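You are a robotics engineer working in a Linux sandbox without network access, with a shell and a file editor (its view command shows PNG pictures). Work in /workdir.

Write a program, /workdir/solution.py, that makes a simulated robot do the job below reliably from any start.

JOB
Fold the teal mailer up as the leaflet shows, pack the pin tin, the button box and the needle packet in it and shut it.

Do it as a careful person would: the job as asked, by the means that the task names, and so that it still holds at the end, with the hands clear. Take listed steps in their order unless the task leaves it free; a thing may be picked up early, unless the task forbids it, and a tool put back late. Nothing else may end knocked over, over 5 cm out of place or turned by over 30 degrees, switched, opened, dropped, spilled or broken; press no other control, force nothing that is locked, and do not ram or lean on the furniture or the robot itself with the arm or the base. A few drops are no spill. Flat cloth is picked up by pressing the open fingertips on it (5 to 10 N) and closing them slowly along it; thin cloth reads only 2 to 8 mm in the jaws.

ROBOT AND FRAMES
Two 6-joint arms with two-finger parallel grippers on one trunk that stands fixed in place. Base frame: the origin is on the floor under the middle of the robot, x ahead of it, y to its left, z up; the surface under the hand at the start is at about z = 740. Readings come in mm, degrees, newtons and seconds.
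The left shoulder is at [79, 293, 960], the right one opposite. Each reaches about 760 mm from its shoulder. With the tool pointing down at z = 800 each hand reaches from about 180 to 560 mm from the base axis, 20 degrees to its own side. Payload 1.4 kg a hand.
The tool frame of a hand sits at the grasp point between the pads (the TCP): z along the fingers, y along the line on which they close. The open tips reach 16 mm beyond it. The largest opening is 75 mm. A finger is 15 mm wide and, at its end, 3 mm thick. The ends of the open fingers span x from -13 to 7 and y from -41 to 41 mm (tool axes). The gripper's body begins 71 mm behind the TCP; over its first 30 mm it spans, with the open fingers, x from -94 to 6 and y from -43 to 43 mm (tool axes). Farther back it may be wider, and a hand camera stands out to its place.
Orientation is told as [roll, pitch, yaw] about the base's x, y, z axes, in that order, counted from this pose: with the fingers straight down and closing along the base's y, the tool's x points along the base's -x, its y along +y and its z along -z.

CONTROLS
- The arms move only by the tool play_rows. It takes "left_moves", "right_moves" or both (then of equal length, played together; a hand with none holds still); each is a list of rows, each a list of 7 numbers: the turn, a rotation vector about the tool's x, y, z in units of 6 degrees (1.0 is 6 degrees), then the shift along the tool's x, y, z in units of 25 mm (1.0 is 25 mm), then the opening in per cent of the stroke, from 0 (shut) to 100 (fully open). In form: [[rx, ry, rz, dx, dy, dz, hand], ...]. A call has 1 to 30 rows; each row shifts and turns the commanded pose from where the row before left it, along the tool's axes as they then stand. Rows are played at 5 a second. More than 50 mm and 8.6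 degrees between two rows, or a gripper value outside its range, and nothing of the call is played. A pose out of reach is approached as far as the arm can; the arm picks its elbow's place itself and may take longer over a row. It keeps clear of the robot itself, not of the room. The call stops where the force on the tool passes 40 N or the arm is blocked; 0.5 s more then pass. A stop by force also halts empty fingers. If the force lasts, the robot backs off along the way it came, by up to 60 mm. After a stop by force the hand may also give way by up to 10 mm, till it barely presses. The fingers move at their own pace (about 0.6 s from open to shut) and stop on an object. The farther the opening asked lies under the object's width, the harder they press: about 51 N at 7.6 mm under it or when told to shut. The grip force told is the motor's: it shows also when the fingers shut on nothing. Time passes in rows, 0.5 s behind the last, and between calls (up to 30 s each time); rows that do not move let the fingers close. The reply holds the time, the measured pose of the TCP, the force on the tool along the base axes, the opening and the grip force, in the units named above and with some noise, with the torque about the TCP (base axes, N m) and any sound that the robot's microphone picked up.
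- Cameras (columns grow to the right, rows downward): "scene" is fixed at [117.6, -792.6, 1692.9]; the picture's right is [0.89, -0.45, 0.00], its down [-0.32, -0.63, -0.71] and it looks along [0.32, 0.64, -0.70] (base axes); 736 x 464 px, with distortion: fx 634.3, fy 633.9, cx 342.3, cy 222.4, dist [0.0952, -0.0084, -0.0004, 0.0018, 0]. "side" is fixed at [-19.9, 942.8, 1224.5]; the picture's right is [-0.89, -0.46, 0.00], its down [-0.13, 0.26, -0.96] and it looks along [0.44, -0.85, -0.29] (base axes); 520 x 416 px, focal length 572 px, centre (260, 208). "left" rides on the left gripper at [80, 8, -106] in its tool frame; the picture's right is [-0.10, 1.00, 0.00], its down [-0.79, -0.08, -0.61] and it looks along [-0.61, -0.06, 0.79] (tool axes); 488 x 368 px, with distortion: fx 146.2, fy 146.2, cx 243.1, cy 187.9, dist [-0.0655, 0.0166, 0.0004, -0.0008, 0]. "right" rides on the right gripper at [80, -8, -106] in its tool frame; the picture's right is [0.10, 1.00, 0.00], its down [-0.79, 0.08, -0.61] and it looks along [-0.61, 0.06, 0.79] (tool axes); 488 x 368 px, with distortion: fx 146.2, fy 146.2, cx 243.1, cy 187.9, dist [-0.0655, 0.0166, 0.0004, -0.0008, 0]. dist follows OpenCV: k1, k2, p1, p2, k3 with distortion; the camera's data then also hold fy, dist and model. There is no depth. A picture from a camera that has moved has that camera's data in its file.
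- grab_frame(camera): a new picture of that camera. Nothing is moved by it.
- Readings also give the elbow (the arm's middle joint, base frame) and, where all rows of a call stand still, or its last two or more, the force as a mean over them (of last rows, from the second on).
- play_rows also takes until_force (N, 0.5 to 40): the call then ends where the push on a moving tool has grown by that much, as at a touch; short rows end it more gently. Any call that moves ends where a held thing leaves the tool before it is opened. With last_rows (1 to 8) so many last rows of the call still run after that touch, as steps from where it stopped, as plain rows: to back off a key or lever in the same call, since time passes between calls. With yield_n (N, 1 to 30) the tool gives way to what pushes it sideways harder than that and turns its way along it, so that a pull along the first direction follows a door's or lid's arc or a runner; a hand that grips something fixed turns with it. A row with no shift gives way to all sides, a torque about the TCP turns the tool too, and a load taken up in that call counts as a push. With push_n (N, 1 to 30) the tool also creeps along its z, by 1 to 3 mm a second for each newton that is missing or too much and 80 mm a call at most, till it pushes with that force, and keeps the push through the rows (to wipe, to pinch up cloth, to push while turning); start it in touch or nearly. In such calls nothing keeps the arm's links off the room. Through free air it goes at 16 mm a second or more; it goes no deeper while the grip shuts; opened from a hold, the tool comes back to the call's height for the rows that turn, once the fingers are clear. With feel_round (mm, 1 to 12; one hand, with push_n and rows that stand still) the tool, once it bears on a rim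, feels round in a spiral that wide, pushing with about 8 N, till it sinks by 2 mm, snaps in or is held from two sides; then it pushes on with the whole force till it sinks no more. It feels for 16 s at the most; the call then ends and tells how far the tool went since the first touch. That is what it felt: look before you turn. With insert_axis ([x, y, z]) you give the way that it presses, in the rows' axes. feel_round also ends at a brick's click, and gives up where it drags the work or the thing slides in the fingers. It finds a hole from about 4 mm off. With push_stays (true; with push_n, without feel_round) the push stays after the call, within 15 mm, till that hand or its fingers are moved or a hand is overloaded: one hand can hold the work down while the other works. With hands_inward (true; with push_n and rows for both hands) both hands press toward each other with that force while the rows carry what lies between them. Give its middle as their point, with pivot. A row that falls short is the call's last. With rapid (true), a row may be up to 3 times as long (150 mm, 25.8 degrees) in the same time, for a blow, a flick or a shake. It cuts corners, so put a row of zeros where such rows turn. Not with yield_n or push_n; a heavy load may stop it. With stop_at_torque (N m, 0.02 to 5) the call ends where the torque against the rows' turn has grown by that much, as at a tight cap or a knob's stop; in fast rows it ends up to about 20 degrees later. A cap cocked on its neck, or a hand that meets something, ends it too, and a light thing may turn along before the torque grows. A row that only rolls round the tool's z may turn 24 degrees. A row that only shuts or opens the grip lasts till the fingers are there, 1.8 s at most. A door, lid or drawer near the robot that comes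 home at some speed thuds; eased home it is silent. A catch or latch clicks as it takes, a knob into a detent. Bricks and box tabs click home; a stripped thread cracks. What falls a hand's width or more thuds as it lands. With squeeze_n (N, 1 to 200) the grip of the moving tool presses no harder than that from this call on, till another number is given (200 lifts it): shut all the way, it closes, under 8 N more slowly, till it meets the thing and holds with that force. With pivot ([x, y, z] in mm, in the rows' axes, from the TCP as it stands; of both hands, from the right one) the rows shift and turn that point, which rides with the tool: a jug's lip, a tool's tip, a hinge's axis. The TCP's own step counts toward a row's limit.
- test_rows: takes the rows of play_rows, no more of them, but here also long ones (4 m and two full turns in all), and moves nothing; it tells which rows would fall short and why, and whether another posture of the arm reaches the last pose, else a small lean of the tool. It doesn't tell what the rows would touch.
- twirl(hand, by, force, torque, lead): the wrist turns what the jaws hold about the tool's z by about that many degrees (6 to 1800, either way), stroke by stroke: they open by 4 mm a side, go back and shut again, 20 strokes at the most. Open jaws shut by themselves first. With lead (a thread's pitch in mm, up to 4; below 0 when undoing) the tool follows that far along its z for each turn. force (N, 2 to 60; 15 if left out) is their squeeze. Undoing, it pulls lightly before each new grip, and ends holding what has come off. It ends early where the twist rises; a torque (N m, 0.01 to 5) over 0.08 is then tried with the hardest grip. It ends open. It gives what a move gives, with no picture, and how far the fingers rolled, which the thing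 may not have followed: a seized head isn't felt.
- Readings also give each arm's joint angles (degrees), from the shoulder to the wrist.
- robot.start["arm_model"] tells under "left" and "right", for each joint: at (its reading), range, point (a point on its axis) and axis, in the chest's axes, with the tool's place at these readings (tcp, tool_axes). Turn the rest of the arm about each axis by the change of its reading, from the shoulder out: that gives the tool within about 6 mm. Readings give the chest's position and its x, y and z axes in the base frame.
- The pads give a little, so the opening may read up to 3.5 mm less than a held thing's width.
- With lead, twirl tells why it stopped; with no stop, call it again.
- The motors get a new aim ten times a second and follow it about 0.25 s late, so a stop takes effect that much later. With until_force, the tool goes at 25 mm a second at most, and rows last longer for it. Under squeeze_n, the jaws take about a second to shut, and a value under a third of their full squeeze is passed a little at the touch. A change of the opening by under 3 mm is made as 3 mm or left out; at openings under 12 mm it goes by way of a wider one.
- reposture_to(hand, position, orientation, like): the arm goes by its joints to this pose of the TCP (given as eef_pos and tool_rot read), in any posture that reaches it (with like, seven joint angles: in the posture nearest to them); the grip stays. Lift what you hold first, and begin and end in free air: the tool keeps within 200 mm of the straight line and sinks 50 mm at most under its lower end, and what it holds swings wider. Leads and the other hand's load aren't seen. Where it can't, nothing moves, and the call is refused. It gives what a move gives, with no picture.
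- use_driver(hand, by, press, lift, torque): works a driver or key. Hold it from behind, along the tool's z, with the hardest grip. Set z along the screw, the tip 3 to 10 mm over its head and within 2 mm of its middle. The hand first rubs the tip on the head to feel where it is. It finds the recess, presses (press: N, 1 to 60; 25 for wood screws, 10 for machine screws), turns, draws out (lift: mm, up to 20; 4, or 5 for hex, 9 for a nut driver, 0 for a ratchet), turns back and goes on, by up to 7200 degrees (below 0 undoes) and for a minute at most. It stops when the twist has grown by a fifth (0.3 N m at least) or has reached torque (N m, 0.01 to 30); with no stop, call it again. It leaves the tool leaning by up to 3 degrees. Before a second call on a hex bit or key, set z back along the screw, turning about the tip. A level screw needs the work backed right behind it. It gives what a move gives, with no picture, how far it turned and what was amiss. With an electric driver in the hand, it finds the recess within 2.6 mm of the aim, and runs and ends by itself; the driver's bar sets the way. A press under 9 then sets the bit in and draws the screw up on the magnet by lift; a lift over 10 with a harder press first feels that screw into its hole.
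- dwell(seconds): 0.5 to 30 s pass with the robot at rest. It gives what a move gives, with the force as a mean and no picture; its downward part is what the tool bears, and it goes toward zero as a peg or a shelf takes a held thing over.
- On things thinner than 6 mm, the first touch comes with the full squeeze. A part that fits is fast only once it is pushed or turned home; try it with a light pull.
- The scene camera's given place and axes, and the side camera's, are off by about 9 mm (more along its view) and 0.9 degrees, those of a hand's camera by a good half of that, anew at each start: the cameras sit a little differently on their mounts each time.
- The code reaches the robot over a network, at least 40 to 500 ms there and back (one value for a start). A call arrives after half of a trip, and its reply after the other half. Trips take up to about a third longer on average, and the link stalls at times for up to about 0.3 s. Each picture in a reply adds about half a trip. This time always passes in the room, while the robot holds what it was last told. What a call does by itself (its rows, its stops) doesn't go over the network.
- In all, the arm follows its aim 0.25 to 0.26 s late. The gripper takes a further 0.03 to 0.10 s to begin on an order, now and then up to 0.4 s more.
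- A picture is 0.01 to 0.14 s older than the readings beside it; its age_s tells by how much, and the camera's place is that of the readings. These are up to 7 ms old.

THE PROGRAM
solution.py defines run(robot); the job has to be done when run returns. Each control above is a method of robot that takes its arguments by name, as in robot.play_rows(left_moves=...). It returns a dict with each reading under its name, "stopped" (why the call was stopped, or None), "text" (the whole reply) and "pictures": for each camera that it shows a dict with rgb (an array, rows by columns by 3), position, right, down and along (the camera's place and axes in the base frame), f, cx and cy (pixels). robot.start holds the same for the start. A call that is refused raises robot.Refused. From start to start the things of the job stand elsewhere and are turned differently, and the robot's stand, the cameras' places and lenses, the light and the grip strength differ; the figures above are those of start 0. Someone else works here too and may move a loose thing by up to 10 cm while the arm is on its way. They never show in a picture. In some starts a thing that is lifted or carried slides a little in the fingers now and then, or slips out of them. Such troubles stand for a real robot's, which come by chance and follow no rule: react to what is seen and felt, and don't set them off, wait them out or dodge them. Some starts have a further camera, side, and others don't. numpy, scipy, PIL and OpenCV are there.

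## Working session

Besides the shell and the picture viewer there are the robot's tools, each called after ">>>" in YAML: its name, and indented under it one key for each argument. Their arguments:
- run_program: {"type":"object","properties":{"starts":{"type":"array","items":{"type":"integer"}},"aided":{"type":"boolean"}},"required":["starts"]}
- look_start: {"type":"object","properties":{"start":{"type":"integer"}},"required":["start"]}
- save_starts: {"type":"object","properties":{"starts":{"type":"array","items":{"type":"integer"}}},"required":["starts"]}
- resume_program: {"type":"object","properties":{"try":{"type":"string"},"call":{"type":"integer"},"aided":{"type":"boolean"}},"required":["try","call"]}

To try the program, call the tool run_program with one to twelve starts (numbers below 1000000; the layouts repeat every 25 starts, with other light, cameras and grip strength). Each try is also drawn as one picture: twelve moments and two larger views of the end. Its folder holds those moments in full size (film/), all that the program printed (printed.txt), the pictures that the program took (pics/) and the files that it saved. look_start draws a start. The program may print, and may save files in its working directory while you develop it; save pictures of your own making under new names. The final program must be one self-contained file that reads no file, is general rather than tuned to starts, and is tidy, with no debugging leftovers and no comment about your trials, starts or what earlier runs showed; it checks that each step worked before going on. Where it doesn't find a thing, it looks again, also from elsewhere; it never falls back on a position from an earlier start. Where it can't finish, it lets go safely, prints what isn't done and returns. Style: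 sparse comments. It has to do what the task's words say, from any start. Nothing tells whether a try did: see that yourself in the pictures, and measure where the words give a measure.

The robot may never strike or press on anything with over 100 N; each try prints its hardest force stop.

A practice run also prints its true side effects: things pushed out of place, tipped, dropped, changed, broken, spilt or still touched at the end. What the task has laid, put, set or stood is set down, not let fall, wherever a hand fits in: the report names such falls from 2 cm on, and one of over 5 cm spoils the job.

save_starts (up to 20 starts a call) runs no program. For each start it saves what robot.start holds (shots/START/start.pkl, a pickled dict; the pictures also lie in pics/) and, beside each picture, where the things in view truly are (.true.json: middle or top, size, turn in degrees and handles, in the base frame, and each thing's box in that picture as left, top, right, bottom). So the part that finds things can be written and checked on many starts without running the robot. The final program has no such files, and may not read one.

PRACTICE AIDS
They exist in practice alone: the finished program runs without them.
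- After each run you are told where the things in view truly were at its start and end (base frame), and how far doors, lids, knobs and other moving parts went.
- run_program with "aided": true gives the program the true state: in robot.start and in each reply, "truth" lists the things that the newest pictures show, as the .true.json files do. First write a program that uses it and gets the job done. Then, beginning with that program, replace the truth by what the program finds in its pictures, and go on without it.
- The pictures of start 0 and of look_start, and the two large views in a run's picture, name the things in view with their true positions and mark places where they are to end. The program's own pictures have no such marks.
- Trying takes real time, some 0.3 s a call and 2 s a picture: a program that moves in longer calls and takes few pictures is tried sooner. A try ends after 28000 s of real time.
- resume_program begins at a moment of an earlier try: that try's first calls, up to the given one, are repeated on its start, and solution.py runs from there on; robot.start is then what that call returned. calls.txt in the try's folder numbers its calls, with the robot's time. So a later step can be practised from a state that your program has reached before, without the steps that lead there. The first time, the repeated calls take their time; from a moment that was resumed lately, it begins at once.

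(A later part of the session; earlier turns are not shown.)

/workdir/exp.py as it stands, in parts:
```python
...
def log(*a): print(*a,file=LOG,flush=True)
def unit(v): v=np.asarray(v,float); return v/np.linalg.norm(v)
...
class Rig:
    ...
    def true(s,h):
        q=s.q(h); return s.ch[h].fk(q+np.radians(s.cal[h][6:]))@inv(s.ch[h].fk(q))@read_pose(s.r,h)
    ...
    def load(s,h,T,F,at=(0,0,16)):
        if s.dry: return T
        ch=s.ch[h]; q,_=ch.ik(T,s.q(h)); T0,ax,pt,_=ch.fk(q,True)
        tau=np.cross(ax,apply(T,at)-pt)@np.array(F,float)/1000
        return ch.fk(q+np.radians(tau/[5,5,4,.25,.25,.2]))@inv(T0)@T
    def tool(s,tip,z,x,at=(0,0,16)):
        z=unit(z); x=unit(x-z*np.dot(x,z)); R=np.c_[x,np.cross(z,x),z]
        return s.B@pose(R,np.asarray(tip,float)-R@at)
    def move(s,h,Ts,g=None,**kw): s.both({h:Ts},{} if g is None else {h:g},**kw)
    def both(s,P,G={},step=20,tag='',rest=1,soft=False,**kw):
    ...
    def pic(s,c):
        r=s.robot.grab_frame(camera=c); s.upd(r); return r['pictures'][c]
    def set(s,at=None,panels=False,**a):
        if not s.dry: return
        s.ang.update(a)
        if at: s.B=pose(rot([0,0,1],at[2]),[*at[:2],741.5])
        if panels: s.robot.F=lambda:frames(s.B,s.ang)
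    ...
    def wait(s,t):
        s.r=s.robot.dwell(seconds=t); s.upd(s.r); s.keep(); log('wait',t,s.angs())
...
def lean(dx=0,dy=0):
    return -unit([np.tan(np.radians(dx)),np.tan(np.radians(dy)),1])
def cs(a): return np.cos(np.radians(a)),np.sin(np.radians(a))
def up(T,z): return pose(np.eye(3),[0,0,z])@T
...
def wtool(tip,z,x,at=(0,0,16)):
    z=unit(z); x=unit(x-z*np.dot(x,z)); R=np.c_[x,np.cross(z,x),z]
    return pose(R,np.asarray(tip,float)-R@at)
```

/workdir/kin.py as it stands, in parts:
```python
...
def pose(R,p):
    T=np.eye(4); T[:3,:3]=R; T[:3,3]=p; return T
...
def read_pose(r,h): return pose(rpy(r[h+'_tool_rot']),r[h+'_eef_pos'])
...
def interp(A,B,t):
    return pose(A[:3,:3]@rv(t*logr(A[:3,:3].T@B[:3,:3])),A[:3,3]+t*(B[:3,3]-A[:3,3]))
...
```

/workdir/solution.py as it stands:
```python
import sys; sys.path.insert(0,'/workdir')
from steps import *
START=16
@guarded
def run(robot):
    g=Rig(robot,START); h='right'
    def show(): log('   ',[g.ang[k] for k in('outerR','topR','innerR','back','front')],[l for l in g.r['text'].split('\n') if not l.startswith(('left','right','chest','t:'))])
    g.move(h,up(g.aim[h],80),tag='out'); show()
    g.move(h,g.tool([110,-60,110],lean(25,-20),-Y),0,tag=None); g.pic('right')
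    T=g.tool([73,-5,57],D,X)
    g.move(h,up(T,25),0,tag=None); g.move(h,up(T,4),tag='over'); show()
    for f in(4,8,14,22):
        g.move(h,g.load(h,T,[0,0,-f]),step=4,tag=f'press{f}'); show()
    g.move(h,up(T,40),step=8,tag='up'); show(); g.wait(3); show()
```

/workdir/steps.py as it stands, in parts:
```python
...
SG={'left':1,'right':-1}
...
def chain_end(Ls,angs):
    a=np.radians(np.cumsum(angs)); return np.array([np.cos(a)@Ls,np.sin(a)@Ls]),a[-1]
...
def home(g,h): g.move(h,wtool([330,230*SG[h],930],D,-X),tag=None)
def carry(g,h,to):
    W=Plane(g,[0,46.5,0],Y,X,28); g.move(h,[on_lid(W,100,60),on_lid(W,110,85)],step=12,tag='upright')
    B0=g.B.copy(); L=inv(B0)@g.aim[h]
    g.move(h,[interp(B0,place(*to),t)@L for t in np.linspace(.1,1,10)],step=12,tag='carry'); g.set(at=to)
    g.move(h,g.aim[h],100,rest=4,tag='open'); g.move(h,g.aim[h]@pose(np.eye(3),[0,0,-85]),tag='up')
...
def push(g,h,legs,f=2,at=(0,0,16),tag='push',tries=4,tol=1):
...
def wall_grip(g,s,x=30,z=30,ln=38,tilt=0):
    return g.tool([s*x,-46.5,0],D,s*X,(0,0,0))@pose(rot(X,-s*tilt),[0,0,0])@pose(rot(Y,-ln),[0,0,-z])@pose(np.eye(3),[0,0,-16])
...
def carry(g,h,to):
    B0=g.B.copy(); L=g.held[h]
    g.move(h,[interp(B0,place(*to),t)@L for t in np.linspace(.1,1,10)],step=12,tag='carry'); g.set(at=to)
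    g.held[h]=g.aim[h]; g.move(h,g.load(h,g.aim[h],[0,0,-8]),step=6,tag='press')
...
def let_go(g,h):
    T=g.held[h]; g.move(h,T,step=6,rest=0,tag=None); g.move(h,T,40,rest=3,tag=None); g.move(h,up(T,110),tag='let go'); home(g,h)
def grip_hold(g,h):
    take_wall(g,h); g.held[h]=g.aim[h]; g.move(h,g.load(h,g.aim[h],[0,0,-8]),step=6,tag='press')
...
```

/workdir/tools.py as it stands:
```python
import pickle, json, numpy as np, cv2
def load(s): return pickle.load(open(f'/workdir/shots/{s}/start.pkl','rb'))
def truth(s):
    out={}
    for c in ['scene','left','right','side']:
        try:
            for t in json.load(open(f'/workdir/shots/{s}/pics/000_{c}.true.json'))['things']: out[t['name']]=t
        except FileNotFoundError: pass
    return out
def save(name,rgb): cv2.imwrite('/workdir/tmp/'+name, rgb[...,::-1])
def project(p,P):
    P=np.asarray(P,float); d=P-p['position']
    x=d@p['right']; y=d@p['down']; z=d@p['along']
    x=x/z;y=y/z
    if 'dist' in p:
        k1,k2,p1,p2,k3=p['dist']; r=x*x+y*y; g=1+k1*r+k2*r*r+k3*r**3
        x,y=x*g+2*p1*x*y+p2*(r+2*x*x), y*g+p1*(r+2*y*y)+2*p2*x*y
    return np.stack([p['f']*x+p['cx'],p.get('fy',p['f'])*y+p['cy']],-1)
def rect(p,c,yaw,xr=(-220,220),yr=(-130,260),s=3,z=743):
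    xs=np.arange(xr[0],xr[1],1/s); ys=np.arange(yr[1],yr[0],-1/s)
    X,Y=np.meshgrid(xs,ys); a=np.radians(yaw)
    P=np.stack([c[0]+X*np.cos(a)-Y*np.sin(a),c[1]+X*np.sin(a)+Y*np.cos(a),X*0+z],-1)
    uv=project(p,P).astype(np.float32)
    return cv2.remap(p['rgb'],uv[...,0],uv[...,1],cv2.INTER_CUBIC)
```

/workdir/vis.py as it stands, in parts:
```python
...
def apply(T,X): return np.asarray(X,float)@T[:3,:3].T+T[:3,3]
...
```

>>> resume_program:
  try: "runs/041_start16"
  call: 138
  aided: true

```text
start 16: the program ran to its end; ended at 340 s after 5 calls; force stops 1, the hardest at 42 N; side effects: ribbon green was pushed out of place; parcel front is still touched; picture: runs/042_start16/film.png
truly, at the start (base frame, mm): teal mailer middle [381.0, -85.0, 741.0], turned -96.0 degrees; pin tin middle [453.0, 193.0, 748.0], turned 127.0 degrees; teal mailer inside top [385.0, -85.0, 743.0], turned -96.0 degrees; button box middle [558.0, 167.0, 748.0], turned -42.0 degrees; needle packet middle [563.0, 77.0, 748.0], turned 71.0 degrees; teal mailer front wall middle [308.0, -77.0, 741.0], turned to -0.0 degrees (shut 90.0, open 0.0); teal mailer left front ear middle [319.0, 17.0, 741.0], turned to -0.0 degrees (shut 90.0, open 0.0); teal mailer right front ear middle [299.0, -172.0, 741.0], turned to -0.0 degrees (shut 90.0, open 0.0); teal mailer left outer wall middle [392.0, 21.0, 741.0], turned to -0.0 degrees (shut 90.0, open 0.0); teal mailer right outer wall middle [370.0, -190.0, 741.0], turned to -0.0 degrees (shut 90.0, open 0.0); teal mailer back wall middle [455.0, -92.0, 741.0], turned to -0.0 degrees (shut 90.0, open 0.0); teal mailer left wall top middle [395.0, 52.0, 741.0], turned to -0.0 degrees (shut 90.0, open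 0.0); teal mailer right wall top middle [367.0, -221.0, 741.0], turned to -0.0 degrees (shut 90.0, open 0.0); teal mailer left back ear middle [463.0, 2.0, 741.0], turned to 0.0 degrees (shut 90.0, open 0.0); teal mailer right back ear middle [444.0, -186.0, 741.0], turned to 0.0 degrees (shut 90.0, open 0.0); teal mailer left inner wall middle [398.0, 81.0, 741.0], turned to -0.0 degrees (shut 90.0, open 0.0)
truly, at the end (base frame, mm): teal mailer middle [393.0, -33.0, 741.0], turned -89.0 degrees; pin tin middle [453.0, 193.0, 748.0], turned 127.0 degrees; teal mailer inside top [397.0, -33.0, 743.0], turned -89.0 degrees; button box middle [558.0, 167.0, 748.0], turned -42.0 degrees; needle packet middle [568.0, 98.0, 748.0], turned 49.0 degrees; teal mailer left front ear middle [365.0, 40.0, 767.0], turned to 93.8 degrees (shut 90.0, open 0.0); teal mailer front wall middle [347.0, -34.0, 769.0], turned to 90.7 degrees (shut 90.0, open 0.0); teal mailer right wall top middle [395.0, -108.0, 797.0], turned to 75.0 degrees (shut 90.0, open 0.0); teal mailer right inner wall middle [395.0, -105.0, 772.0], turned to 104.0 degrees (shut 90.0, open 0.0); teal mailer right outer wall middle [395.0, -112.0, 769.0], turned to 89.7 degrees (shut 90.0, open 0.0); teal mailer right back ear middle [431.0, -108.0, 773.0], turned to 89.3 degrees (shut 90.0, open 0.0); teal mailer left back ear middle [428.0, 43.0, 773.0], turned to 88.9 degrees (shut 90.0, open 0.0); teal mailer left outer wall middle [391.0, 73.0, 742.0], turned to 0.6 degrees (shut 90.0, open 0.0); teal mailer right lid wing middle [500.0, -118.0, 814.0], turned to -0.0 degrees (shut 90.0, open 0.0); teal mailer back wall middle [449.0, -32.0, 767.0], turned to 69.8 degrees (shut 90.0, open 0.0); teal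 mailer left wall top middle [390.0, 103.0, 742.0], turned to 0.5 degrees (shut 90.0, open 0.0)
truly, parts that move: teal mailer front wall turns from 90 (shut) to 0 (open) degrees: -0 at the start, -0 to 90.7 on the way, 90.7 at the end; teal mailer left front ear turns from 90 (shut) to 0 (open) degrees: -0 at the start, -0 to 93.8 on the way, 93.8 at the end; teal mailer right front ear turns from 90 (shut) to 0 (open) degrees: -0 at the start, -0 to -0 on the way, -0 at the end; teal mailer left outer wall turns from 90 (shut) to 0 (open) degrees: -0 at the start, -0 to 0.6 on the way, 0.6 at the end; teal mailer right outer wall turns from 90 (shut) to 0 (open) degrees: -0 at the start, -0 to 89.8 on the way, 89.7 at the end; teal mailer back wall turns from 90 (shut) to 0 (open) degrees: -0 at the start, -0 to 70.1 on the way, 69.8 at the end; teal mailer left wall top turns from 90 (shut) to 0 (open) degrees: -0 at the start, -0 to 0.5 on the way, 0.5 at the end; teal mailer right wall top turns from 90 (shut) to 0 (open) degrees: -0 at the start, -0 to 86.8 on the way, 75 at the end
```

```bash
cd /workdir; ./lg; ls runs/042_start16/pics | tail -3
```

```text
== 042_start16 143 340.1 s pl
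state from dir/runs/041_start16/state.pkl
333 out r 64,-12,84 d 2,1,-2 F -1,0,0 w29.8/0 front=90 lid=-43 fearR=89 wingL=-1 back=70 fearL=94 outerR=90 bearL=89 topR=75 bearR=89 innerR=104 393,-34,-89,0
 [89.7, 75.0, 104.0, 69.7, 90.5] []
 STOP stopped in row 3 (right hand): the force on the tool passed its limit at 42 N (the readings are from after the stop) (hand on the other arm); the commanded pose is now the measured one[]
340 over r 74,-5,61 d 6,15,23 F 5,3,8 393,-33,-89,0
183_right.json
183_right.png
```

```bash
cd /workdir; sed -i 's/T=g.tool(\[73,-5,57\],D,X)/T=g.tool([73,-5,57],lean(8,0),-Y)/' solution.py
```

```text
(no output)
```

>>> resume_program:
  try: "runs/041_start16"
  call: 138
  aided: true

```text
start 16: the program ran to its end; ended at 350 s after 11 calls; force stops 0; side effects: ribbon green was pushed out of place; parcel front is still touched; picture: runs/043_start16/film.png
truly, at the start (base frame, mm): teal mailer middle [381.0, -85.0, 741.0], turned -96.0 degrees; pin tin middle [453.0, 193.0, 748.0], turned 127.0 degrees; teal mailer inside top [385.0, -85.0, 743.0], turned -96.0 degrees; button box middle [558.0, 167.0, 748.0], turned -42.0 degrees; needle packet middle [563.0, 77.0, 748.0], turned 71.0 degrees; teal mailer front wall middle [308.0, -77.0, 741.0], turned to -0.0 degrees (shut 90.0, open 0.0); teal mailer left front ear middle [319.0, 17.0, 741.0], turned to -0.0 degrees (shut 90.0, open 0.0); teal mailer right front ear middle [299.0, -172.0, 741.0], turned to -0.0 degrees (shut 90.0, open 0.0); teal mailer left outer wall middle [392.0, 21.0, 741.0], turned to -0.0 degrees (shut 90.0, open 0.0); teal mailer right outer wall middle [370.0, -190.0, 741.0], turned to -0.0 degrees (shut 90.0, open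 0.0); teal mailer back wall middle [455.0, -92.0, 741.0], turned to -0.0 degrees (shut 90.0, open 0.0); teal mailer left wall top middle [395.0, 52.0, 741.0], turned to -0.0 degrees (shut 90.0, open 0.0); teal mailer right wall top middle [367.0, -221.0, 741.0], turned to -0.0 degrees (shut 90.0, open 0.0); teal mailer left back ear middle [463.0, 2.0, 741.0], turned to 0.0 degrees (shut 90.0, open 0.0); teal mailer right back ear middle [444.0, -186.0, 741.0], turned to 0.0 degrees (shut 90.0, open 0.0); teal mailer left inner wall middle [398.0, 81.0, 741.0], turned to -0.0 degrees (shut 90.0, open 0.0)
truly, at the end (base frame, mm): teal mailer middle [393.0, -34.0, 741.0], turned -89.0 degrees; pin tin middle [453.0, 193.0, 748.0], turned 127.0 degrees; teal mailer inside top [397.0, -34.0, 743.0], turned -89.0 degrees; button box middle [558.0, 167.0, 748.0], turned -42.0 degrees; needle packet middle [568.0, 98.0, 748.0], turned 49.0 degrees; teal mailer left front ear middle [366.0, 39.0, 767.0], turned to 93.8 degrees (shut 90.0, open 0.0); teal mailer front wall middle [347.0, -35.0, 769.0], turned to 90.5 degrees (shut 90.0, open 0.0); teal mailer right wall top middle [395.0, -110.0, 797.0], turned to 81.5 degrees (shut 90.0, open 0.0); teal mailer right inner wall middle [394.0, -106.0, 771.0], turned to 97.7 degrees (shut 90.0, open 0.0); teal mailer right outer wall middle [395.0, -113.0, 769.0], turned to 89.5 degrees (shut 90.0, open 0.0); teal mailer right back ear middle [431.0, -109.0, 773.0], turned to 89.2 degrees (shut 90.0, open 0.0); teal mailer left back ear middle [429.0, 41.0, 773.0], turned to 88.9 degrees (shut 90.0, open 0.0); teal mailer left outer wall middle [392.0, 72.0, 742.0], turned to 0.6 degrees (shut 90.0, open 0.0); teal mailer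 back wall middle [450.0, -34.0, 767.0], turned to 69.7 degrees (shut 90.0, open 0.0); teal mailer left wall top middle [391.0, 102.0, 742.0], turned to 0.5 degrees (shut 90.0, open 0.0); teal mailer right lid wing middle [500.0, -120.0, 814.0], turned to -0.0 degrees (shut 90.0, open 0.0)
truly, parts that move: teal mailer front wall turns from 90 (shut) to 0 (open) degrees: -0 at the start, -0 to 90.5 on the way, 90.5 at the end; teal mailer left front ear turns from 90 (shut) to 0 (open) degrees: -0 at the start, -0 to 93.8 on the way, 93.8 at the end; teal mailer right front ear turns from 90 (shut) to 0 (open) degrees: -0 at the start, -0 to 89.4 on the way, 89.4 at the end; teal mailer left outer wall turns from 90 (shut) to 0 (open) degrees: -0 at the start, -0 to 0.6 on the way, 0.6 at the end; teal mailer right outer wall turns from 90 (shut) to 0 (open) degrees: -0 at the start, -0 to 90 on the way, 89.5 at the end; teal mailer back wall turns from 90 (shut) to 0 (open) degrees: -0 at the start, -0 to 69.7 on the way, 69.7 at the end; teal mailer left wall top turns from 90 (shut) to 0 (open) degrees: -0 at the start, -0 to 0.5 on the way, 0.5 at the end; teal mailer right wall top turns from 90 (shut) to 0 (open) degrees: -0 at the start, -0 to 81.5 on the way, 81.5 at the end
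```

```bash
cd /workdir; ./lg; python3 -c "
import cv2,glob
f=sorted(glob.glob('runs/043_start16/pics/*right.png'))[-1]
im=cv2.imread(f); cv2.imwrite('tmp/a.png',cv2.resize(im[40:300,80:420],None,fx=3,fy=3,interpolation=cv2.INTER_CUBIC))"
```

```text
== 043_start16 149 349.7 s dw
state from dir/runs/041_start16/state.pkl
333 out r 64,-12,84 d 2,1,-2 F -1,0,0 w29.8/0 front=90 lid=-43 fearR=89 wingL=-1 back=70 fearL=94 outerR=90 bearL=89 topR=75 bearR=89 innerR=104 393,-34,-89,0
 [89.7, 75.0, 104.0, 69.7, 90.5] []
338 over r 73,-5,61 d 3,-1,-0 F -0,1,0 
 [89.7, 75.0, 104.0, 69.7, 90.5] []
340 press4 r 75,-4,54 d 2,0,2 F -1,2,5 topR=79 innerR=100 
 [89.6, 79.4, 99.7, 69.7, 90.4] []
341 press8 r 77,-4,51 d -0,-0,4 F 2,-2,8 ['heard: click'] topR=81 innerR=98 
 [89.6, 81.1, 98.1, 69.7, 90.4] ['heard: click']
342 press14 r 80,-3,46 d -3,-2,7 F 1,1,14 
 [89.8, 81.1, 98.1, 69.7, 90.4] []
343 press22 r 84,-2,40 d -7,-4,12 F 1,2,24 
 [90.0, 81.5, 97.7, 69.7, 90.4] []
346 up r 73,-5,97 d 3,1,-2 F -1,2,0 
 [89.5, 81.5, 97.7, 69.7, 90.5] []
wait 3 
 [89.5, 81.5, 97.7, 69.7, 90.5] []
```

View /workdir/tmp/a.png

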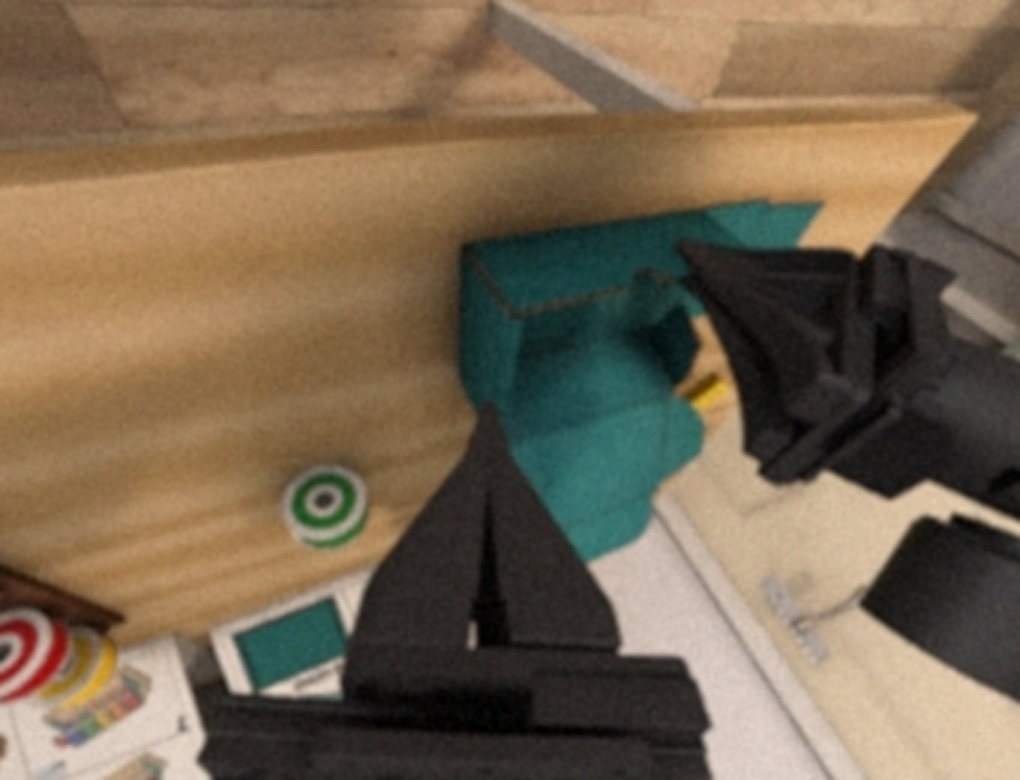

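```bash
cd /workdir
cat > solution.py <<'E'
import sys; sys.path.insert(0,'/workdir')
from steps import *
START=16
@guarded
def run(robot):
    g=Rig(robot,START); g.set(at=(394,-37,-90),back=76,lid=-40,front=88,fearL=90,bearL=90,bearR=-24,panels=True)
    if g.dry: g.held['right']=wall_grip(g,1); g.move('left',g.tool([-200,0,100],D,-X)); g.move('right',g.held['right'])
    h='left'
    def P(x,y): return g.tool([x,y,30],lean(-55,0),-X)
    g.move(h,[P(-130,20),P(-130,72),P(-68,70)],tag='behind')
    for y in(53,48): 
        g.move(h,P(-68,y),step=6,tag='push'); g.wait(1 if y>50 else 8); g.move(h,P(-68,68),step=6,tag='off'); g.wait(1)
    g.move(h,[P(-130,72),up(P(-150,40),100)],tag=None); home(g,'left'); let_go(g,'right')
    g.cmd={h:read_pose(g.r,h) for h in SG}
    grip_hold(g,'left'); h='right'; s=1; t=1
    def P(a,r=31,dz=0):
        c,sn=cs(a); e=np.array([s*c,-t*sn,0]); m=np.array([-s*sn,-t*c,0]); z=np.interp(a,[0,60,120],[17,17,8])
        return g.tool(np.array([75*s,46.5*t,z+dz])+r*e-(1.5+3*abs(c)+5*abs(sn))*m,lean(s*48,-t*np.interp(a,[60,120],[0,20])),s*X),g.B[:3,:3]@m
    g.move(h,[P(-39,70,50)[0],P(-39,60)[0],P(-39,34)[0]],0,tag='behind')
    push(g,h,[[P(a) for a in leg] for leg in((-24,20,45,70),(90,),(110,),(125,),(140,),(155,))],f=1.5,tag='ear'); g.wait(8)
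    g.move(h,[P(a,31,5)[0] for a in(130,100,75)]+[P(45,55,10)[0]],step=12,tag='off'); g.wait(1)
E
python3 dry.py 16
```

```text
line 10 behind [l-wingL 0 finger@42] [l-bearL 0 finger@12]
line 12 push [l-bearL 0 finger@12] [l-wingL 0 finger@34]
line 12 off [l-bearL 0 finger@12] [l-wingL 0 finger@42]
line 12 push [l-bearL 0 finger@12] [l-wingL 0 finger@34]
line 12 off [l-bearL 0 finger@12] [l-wingL 0 finger@34]
line 13 None [l-bearL 2 finger@0] [l-wingL 0 finger@42]
line 146 grip [l-front 0 finger@0]
line 163 press [l-front 0 finger@0]
line 19 behind [r-wingR 0 finger@42] [r-bearR 0 finger@21]
line 113 ear f1.5 [r-bearR 0 finger@6] [r-wingR 1 finger@34]
line 113 ear f1.5 [r-base 2 finger@0]
line 113 ear f1.5 [r-base 1 finger@0]
line 113 ear f1.5 [r-base 1 finger@0]
line 113 ear f1.5 [r-base 1 finger@0]
```

>>> resume_program:
  try: "runs/039_start16"
  call: 87
  aided: true

```text
start 16: the program ran to its end; ended at 296 s after 29 calls; force stops 0; side effects: parcel front is still touched; picture: runs/044_start16/film.png
truly, at the start (base frame, mm): teal mailer middle [381.0, -85.0, 741.0], turned -96.0 degrees; pin tin middle [453.0, 193.0, 748.0], turned 127.0 degrees; teal mailer inside top [385.0, -85.0, 743.0], turned -96.0 degrees; button box middle [558.0, 167.0, 748.0], turned -42.0 degrees; needle packet middle [563.0, 77.0, 748.0], turned 71.0 degrees; teal mailer front wall middle [308.0, -77.0, 741.0], turned to -0.0 degrees (shut 90.0, open 0.0); teal mailer left front ear middle [319.0, 17.0, 741.0], turned to -0.0 degrees (shut 90.0, open 0.0); teal mailer right front ear middle [299.0, -172.0, 741.0], turned to -0.0 degrees (shut 90.0, open 0.0); teal mailer left outer wall middle [392.0, 21.0, 741.0], turned to -0.0 degrees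 (shut 90.0, open 0.0); teal mailer right outer wall middle [370.0, -190.0, 741.0], turned to -0.0 degrees (shut 90.0, open 0.0); teal mailer back wall middle [455.0, -92.0, 741.0], turned to -0.0 degrees (shut 90.0, open 0.0); teal mailer left wall top middle [395.0, 52.0, 741.0], turned to -0.0 degrees (shut 90.0, open 0.0); teal mailer right wall top middle [367.0, -221.0, 741.0], turned to -0.0 degrees (shut 90.0, open 0.0); teal mailer left back ear middle [463.0, 2.0, 741.0], turned to 0.0 degrees (shut 90.0, open 0.0); teal mailer right back ear middle [444.0, -186.0, 741.0], turned to 0.0 degrees (shut 90.0, open 0.0); teal mailer left inner wall middle [398.0, 81.0, 741.0], turned to -0.0 degrees (shut 90.0, open 0.0)
truly, at the end (base frame, mm): teal mailer middle [395.0, -36.0, 742.0], turned -90.0 degrees; pin tin middle [453.0, 193.0, 748.0], turned 127.0 degrees; teal mailer inside top [399.0, -36.0, 743.0], turned -90.0 degrees; button box middle [558.0, 167.0, 748.0], turned -42.0 degrees; needle packet middle [568.0, 98.0, 748.0], turned 49.0 degrees; teal mailer left front ear middle [368.0, 37.0, 768.0], turned to 93.8 degrees (shut 90.0, open 0.0); teal mailer right wall top middle [395.0, -173.0, 742.0], turned to -0.0 degrees (shut 90.0, open 0.0); teal mailer front wall middle [348.0, -36.0, 769.0], turned to 89.6 degrees (shut 90.0, open 0.0); teal mailer right outer wall middle [395.0, -142.0, 742.0], turned to 0.6 degrees (shut 90.0, open 0.0); teal mailer right inner wall middle [396.0, -203.0, 742.0], turned to -0.0 degrees (shut 90.0, open 0.0); teal mailer right back ear middle [428.0, -111.0, 771.0], turned to 88.9 degrees (shut 90.0, open 0.0); teal mailer right front ear middle [346.0, -131.0, 767.0], turned to -6.1 degrees (shut 90.0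, open 0.0); teal mailer left back ear middle [427.0, 39.0, 771.0], turned to 88.9 degrees (shut 90.0, open 0.0); teal mailer left outer wall middle [394.0, 70.0, 742.0], turned to 0.3 degrees (shut 90.0, open 0.0); teal mailer right lid wing middle [491.0, -122.0, 820.0], turned to 0.1 degrees (shut 90.0, open 0.0); teal mailer back wall middle [447.0, -36.0, 768.0], turned to 76.9 degrees (shut 90.0, open 0.0)
truly, parts that move: teal mailer front wall turns from 90 (shut) to 0 (open) degrees: -0 at the start, -0 to 92 on the way, 89.6 at the end; teal mailer left front ear turns from 90 (shut) to 0 (open) degrees: -0 at the start, -0 to 93.9 on the way, 93.8 at the end; teal mailer right front ear turns from 90 (shut) to 0 (open) degrees: -0 at the start, -6.1 to -0 on the way, -6.1 at the end; teal mailer left outer wall turns from 90 (shut) to 0 (open) degrees: -0 at the start, -0.5 to 0.3 on the way, 0.3 at the end; teal mailer right outer wall turns from 90 (shut) to 0 (open) degrees: -0 at the start, -0 to 1.1 on the way, 0.6 at the end; teal mailer back wall turns from 90 (shut) to 0 (open) degrees: -0 at the start, -0 to 93 on the way, 76.9 at the end; teal mailer left wall top turns from 90 (shut) to 0 (open) degrees: -0 at the start, -0 to 0.5 on the way, 0.5 at the end; teal mailer right wall top turns from 90 (shut) to 0 (open) degrees: -0 at the start, -0 to -0 on the way, -0 at the end
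```

```bash
cd /workdir; ./lg
```

```text
== 044_start16 116 296.1 s dw
state from dir/runs/039_start16/state.pkl
224 behind l -70,68,30 d -7,-1,-5 F -3,-2,-0 front=91 lid=-43 fearR=-6 wingL=-2 back=70 fearL=94 outerR=1 bearL=89 bearR=-24 395,-38,-91,0
226 push l -68,53,30 d -6,4,-6 F -2,3,0 back=77 
wait 1 
229 off l -68,68,30 d -5,-0,-6 F -1,-3,0 front=92 back=67 395,-38,-91,1
wait 1 
233 push l -68,48,30 d -6,9,-6 F -2,4,-1 wingL=-3 back=79 bearL=95 395,-38,-91,0
wait 8 
243 off l -68,67,30 d -6,-1,-7 F -1,-3,-1 wingL=-1 back=68 bearL=90 395,-38,-91,1
wait 1 
256 let go r 35,-45,140 d -2,-2,3 F -1,1,0 w29.6/0 front=84 back=71 bearL=89 bearR=-21 395,-37,-90,0
266 astride l -30,-46,30 d -1,-0,-1 F -0,-0,0 w34.1/0 
268 grip l -30,-46,30 d -0,0,-2 F -0,-2,1 w2.3/60 front=90 back=72 
270 press l -43,-56,18 d 12,8,8 F 0,0,11 w2.3/60 395,-36,-90,0
275 behind r 97,73,17 d 3,2,-0 F 2,2,-0 bearR=-18 
277 ear f1.5 r 89,17,17 d 4,4,-1 F 1,2,-1 back=93 bearR=59 
278 ear f2.0 r 77,15,15 d 4,-0,-2 F 1,2,-1 back=88 bearR=87 
280 ear f1.8 r 67,18,13 d 4,-2,-3 F 1,0,-0 back=83 bearR=106 
281 ear f1.7 r 60,21,12 d 3,-2,-1 F 1,-1,2 back=80 bearR=122 
282 ear f1.3 r 54,26,11 d 3,-2,-0 F 1,-3,1 back=79 bearR=136 
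283 ear f1.0 r 49,32,11 d 2,-2,0 F 1,-2,0 back=77 bearR=150 
wait 8 
294 off r 119,13,27 d 1,1,0 F -1,1,0 bearR=89 
wait 1 
```

```bash
cd /workdir
cat > steps2.py <<'E'
from steps import *
OTHER={'left':'right','right':'left'}; LR={1:'R',-1:'L'}
def take_wall(g,h):
    T=wall_grip(g,SG[h])
    g.move(h,up(T,110),45,tag=None); g.move(h,T,step=12,tag='astride'); g.move(h,T,0,rest=4,tag='grip'); g.held[h]=inv(g.B)@T
def grip_hold(g,h):
    take_wall(g,h); g.held[h]=g.aim[h]; g.move(h,g.load(h,g.aim[h],[0,0,-8]),step=6,tag='press')
def shift(g,h,to):
    g.move(h,g.held[h],step=6,rest=0,tag=None); g.held[h]=inv(g.B)@g.held[h]; carry(g,h,to)
def home(g,h): g.move(h,wtool([360,230*SG[h],930],D,-X+Y*SG[h]),tag=None)
def let_go(g,h):
    T=g.held[h]; g.move(h,T,step=6,rest=0,tag=None); g.move(h,T,40,rest=3,tag=None); g.move(h,up(T,100),tag='let go'); home(g,h)
def ear(g,h,t,a0,b=155,ln=52):
    s=SG[h]
    def P(a,r=31,dz=0):
        c,sn=cs(a); e=np.array([s*c,-t*sn,0]); m=np.array([-s*sn,-t*c,0]); z=np.interp(a,[60,120],[20,14])
        return g.tool(np.array([75*s,46.5*t,z+dz])+r*e-(1.5+3*abs(c)+5*abs(sn))*m,lean(s*ln,-t*np.interp(a,[60,120],[0,12])),s*X),g.B[:3,:3]@m
    g.move(h,[P(a0-15,70,70)[0],P(a0-15,60,5)[0],P(a0-18,34)[0]],0,tag='behind')
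    push(g,h,[[P(a) for a in leg] for leg in((a0,20,45,70),(90,110),(125,140),(b,))],f=1.5,tag='ear'); g.wait(8)
    g.move(h,[P(a,31,4)[0] for a in(130,100,75)]+[P(45,55,10)[0]],step=12,tag='off')
    g.set(**{('fear' if t<0 else 'bear')+LR[s]:90})
def side(g,h,y=12):
    s=SG[h]; o=OTHER[h]; B0=g.B.copy(); H=g.held[o]
    def P(x,z,ln,w,f=1):
        c,sn=cs(ln); return B0@inv(g.B)@g.tool([s*(x+f*(w/2+1.5)*c),y,z-f*(w/2+1.5)*sn],lean(s*ln,0),Y)
    def pt(psi,tau,r=33):
        (u,z),a=chain_end([55.1,6.8,r],[psi,tau/2,tau/2]); return 78.3+u+3*np.sin(a),z-3*np.cos(a)
    g.move(h,P(212,50,45,0),0,tag=None); g.move(o,up(H,32),step=8,tag='lift')
    g.move(h,[P(208,5,45,0),P(178,5,48,0)],step=12,tag='under')
    g.both({o:[H,g.load(o,H,[0,0,-8])],h:[P(*pt(12,6),52,0)]*2},step=8,tag='lower')
    L=[(30,14,55,0),(45,20,56,10),(60,28,58,35),(75,36,58,50),(88,45,58,52)]
    g.move(h,[P(*pt(a,b),l,w) for a,b,l,w in L],[w/.75 for *_,w in L],step=10,tag='rise')
    L=[(40,45,52),(38,30,50),(36,15,46),(34,0,40),(25,0,34),(18,0,28)]
    g.move(h,[P(80,z,l,w,-1) for z,l,w in L],[w/.75 for *_,w in L],step=8,tag='roll')
    g.move(h,[P(81,18,0,w,-1) for w in(22,16)],[22/.75,16/.75],step=4,rest=2,tag='w16')
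    g.move(h,P(81,18,0,10,-1),0,rest=6,squeeze_n=10,tag='pinch')
    g.move(h,P(81,8,0,10,-1),0,step=3,tag='drag')
    g.move(h,P(81,10,0,10,-1),25/.75,rest=3,squeeze_n=200,tag='open'); g.move(h,up(g.aim[h],70),tag='out')
    T=g.tool([s*74,5,57],lean(s*8,0),Y)
    g.move(h,up(T,20),0,tag=None); g.move(h,up(T,3),tag=None); g.move(h,g.load(h,T,[0,0,-14]),step=4,tag='press'); g.move(h,up(T,70),tag='up')
    g.set(**{k+LR[s]:90 for k in('outer','top','inner')})
def lid_frame(b,lam):
    c,s=cs(b); return pose(rot(X,lam),[0,46.5+55*c,55*s])
def ltool(g,L,tip,z,x): return g.tool(apply(L,tip),L[:3,:3]@z,L[:3,:3]@x)
def lid_grip(g,h,L,back=0,l=40):
    s=SG[h]; c,sn=cs(l); a=np.array([s*sn,c,0]); return ltool(g,L,np.array([s*32,66,0])+back*a,-a,s*X)
def take_lid(g,h,b,lam):
    L=lid_frame(b,lam)
    g.move(h,up(lid_grip(g,h,L,85),30),90,tag=None); g.move(h,[lid_grip(g,h,L,85),lid_grip(g,h,L)],step=14,tag='astride'); g.move(h,g.aim[h],0,rest=4,tag='grip')
    if g.dry and hasattr(g.robot,'F'): del g.robot.F
    g.move(h,[lid_grip(g,h,lid_frame(b+(88-b)*t,lam+(88-lam)*t)) for t in np.linspace(.2,1,5)],step=12,tag='raise'); g.set(back=88,lid=0,panels=True)
    g.held[h]=g.aim[h]; g.move(h,g.load(h,g.aim[h],[0,0,-5]),step=6,tag='press')
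def drop_lid(g,h):
    T=g.held[h]; g.move(h,T,step=6,rest=0,tag=None); g.move(h,T,70,rest=3,tag=None); g.move(h,T@pose(np.eye(3),[0,0,-90]),tag='let go'); home(g,h)
def wing(g,h,b=160):
    s=SG[h]; o=OTHER[h]; L=lid_frame(88,88)
    def P(a,r=34):
        c,sn=cs(a); e=np.array([s*c,0,sn]); m=np.array([-s*sn,0,c])
        return ltool(g,L,np.array([67*s,52,0])+r*e-(1.5+3*abs(c)+5*abs(sn))*m,-unit([s*1.2,1,np.interp(a,[60,130],[0,.3])]),s*X),g.B[:3,:3]@L[:3,:3]@m
    g.move(h,[up(P(-15,80)[0],50),P(-20,65)[0],P(-22,36)[0]],0,tag='behind')
    push(g,h,[[P(a) for a in leg] for leg in((0,20,45,70),(90,110),(125,140),(b,))],f=2,tag='wing'); g.wait(8)
    log('   holder off',apply(inv(g.B)@g.true(o),[0,0,16])-apply(inv(g.B)@g.held[o],[0,0,16]))
    g.move(h,[P(a)[0] for a in(130,100,75)]+[P(45,60)[0]],step=12,tag='off'); g.set(**{'wing'+LR[s]:95})
def tuck_pose(g,h,b,lam,beta,r=14,x=0):
    L=lid_frame(b,lam)@pose(rot(X,beta),[0,89.8,0]); return ltool(g,L,[x,r,0],-Y,SG[h]*X)
E
cat > solution.py <<'E'
import sys; sys.path.insert(0,'/workdir')
from steps2 import *
START=16
@guarded
def run(robot):
    g=Rig(robot,START); g.set(at=(380,-84,176),back=84,lid=-38,front=84,bearL=-24,bearR=-24)
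    home(g,'left'); home(g,'right'); g.cmd={h:read_pose(g.r,h) for h in SG}
    take_wall(g,'left'); carry(g,'left',(410,-30,90)); g.set(panels=True)
    ear(g,'right',-1,-6); ear(g,'right',1,-24); home(g,'right'); let_go(g,'left'); grip_hold(g,'right')
    ear(g,'left',-1,-6); ear(g,'left',1,-24); g.move('left',up(g.aim['left'],70),tag=None)
    side(g,'left'); home(g,'left'); let_go(g,'right'); grip_hold(g,'left')
    side(g,'right'); g.pic('right')
    b=g.ang['back']; take_lid(g,'right',b,b+g.ang['lid']); let_go(g,'left')
    wing(g,'left'); home(g,'left'); drop_lid(g,'right'); g.pic('scene')
    b=g.ang['back']; take_lid(g,'left',b,b+g.ang['lid'])
    wing(g,'right'); home(g,'right'); drop_lid(g,'left'); g.pic('scene'); log(g.ang)
E
python3 dry.py 16 | sed 's/\[[lr]-\(front\|[fb]ear.\|inner.\|top.\|outer.\|base\) [-0-9]* finger@[0-9]*\]//g' | grep '\['
```

```text
line 18 behind [r-wingL 0 finger@42] 
line 113 ear f1.5  [r-wingL 0 finger@34]
line 18 behind [l-wingR 0 finger@42] 
line 113 ear f1.5  [l-wingR 0 finger@34]
line 49 astride [right ik 5 j3]
line 49 grip [r-lid 0 finger@0] [r-tuck 0 finger@21]
line 52 press [r-lid 0 finger@0] [r-tuck 0 finger@21]
line 113 wing f2.0 [l-wingR 0 finger@12]
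line 54 None [r-lid 0 finger@0] [r-tuck 0 finger@21]
line 49 grip [l-lid 0 finger@0] [l-tuck 0 finger@21]
line 52 press [l-lid 0 finger@0] [l-tuck 0 finger@21]
line 113 wing f2.0 [r-wingL 0 finger@0]
line 54 None [l-lid 0 finger@0] [l-tuck 0 finger@21]
```

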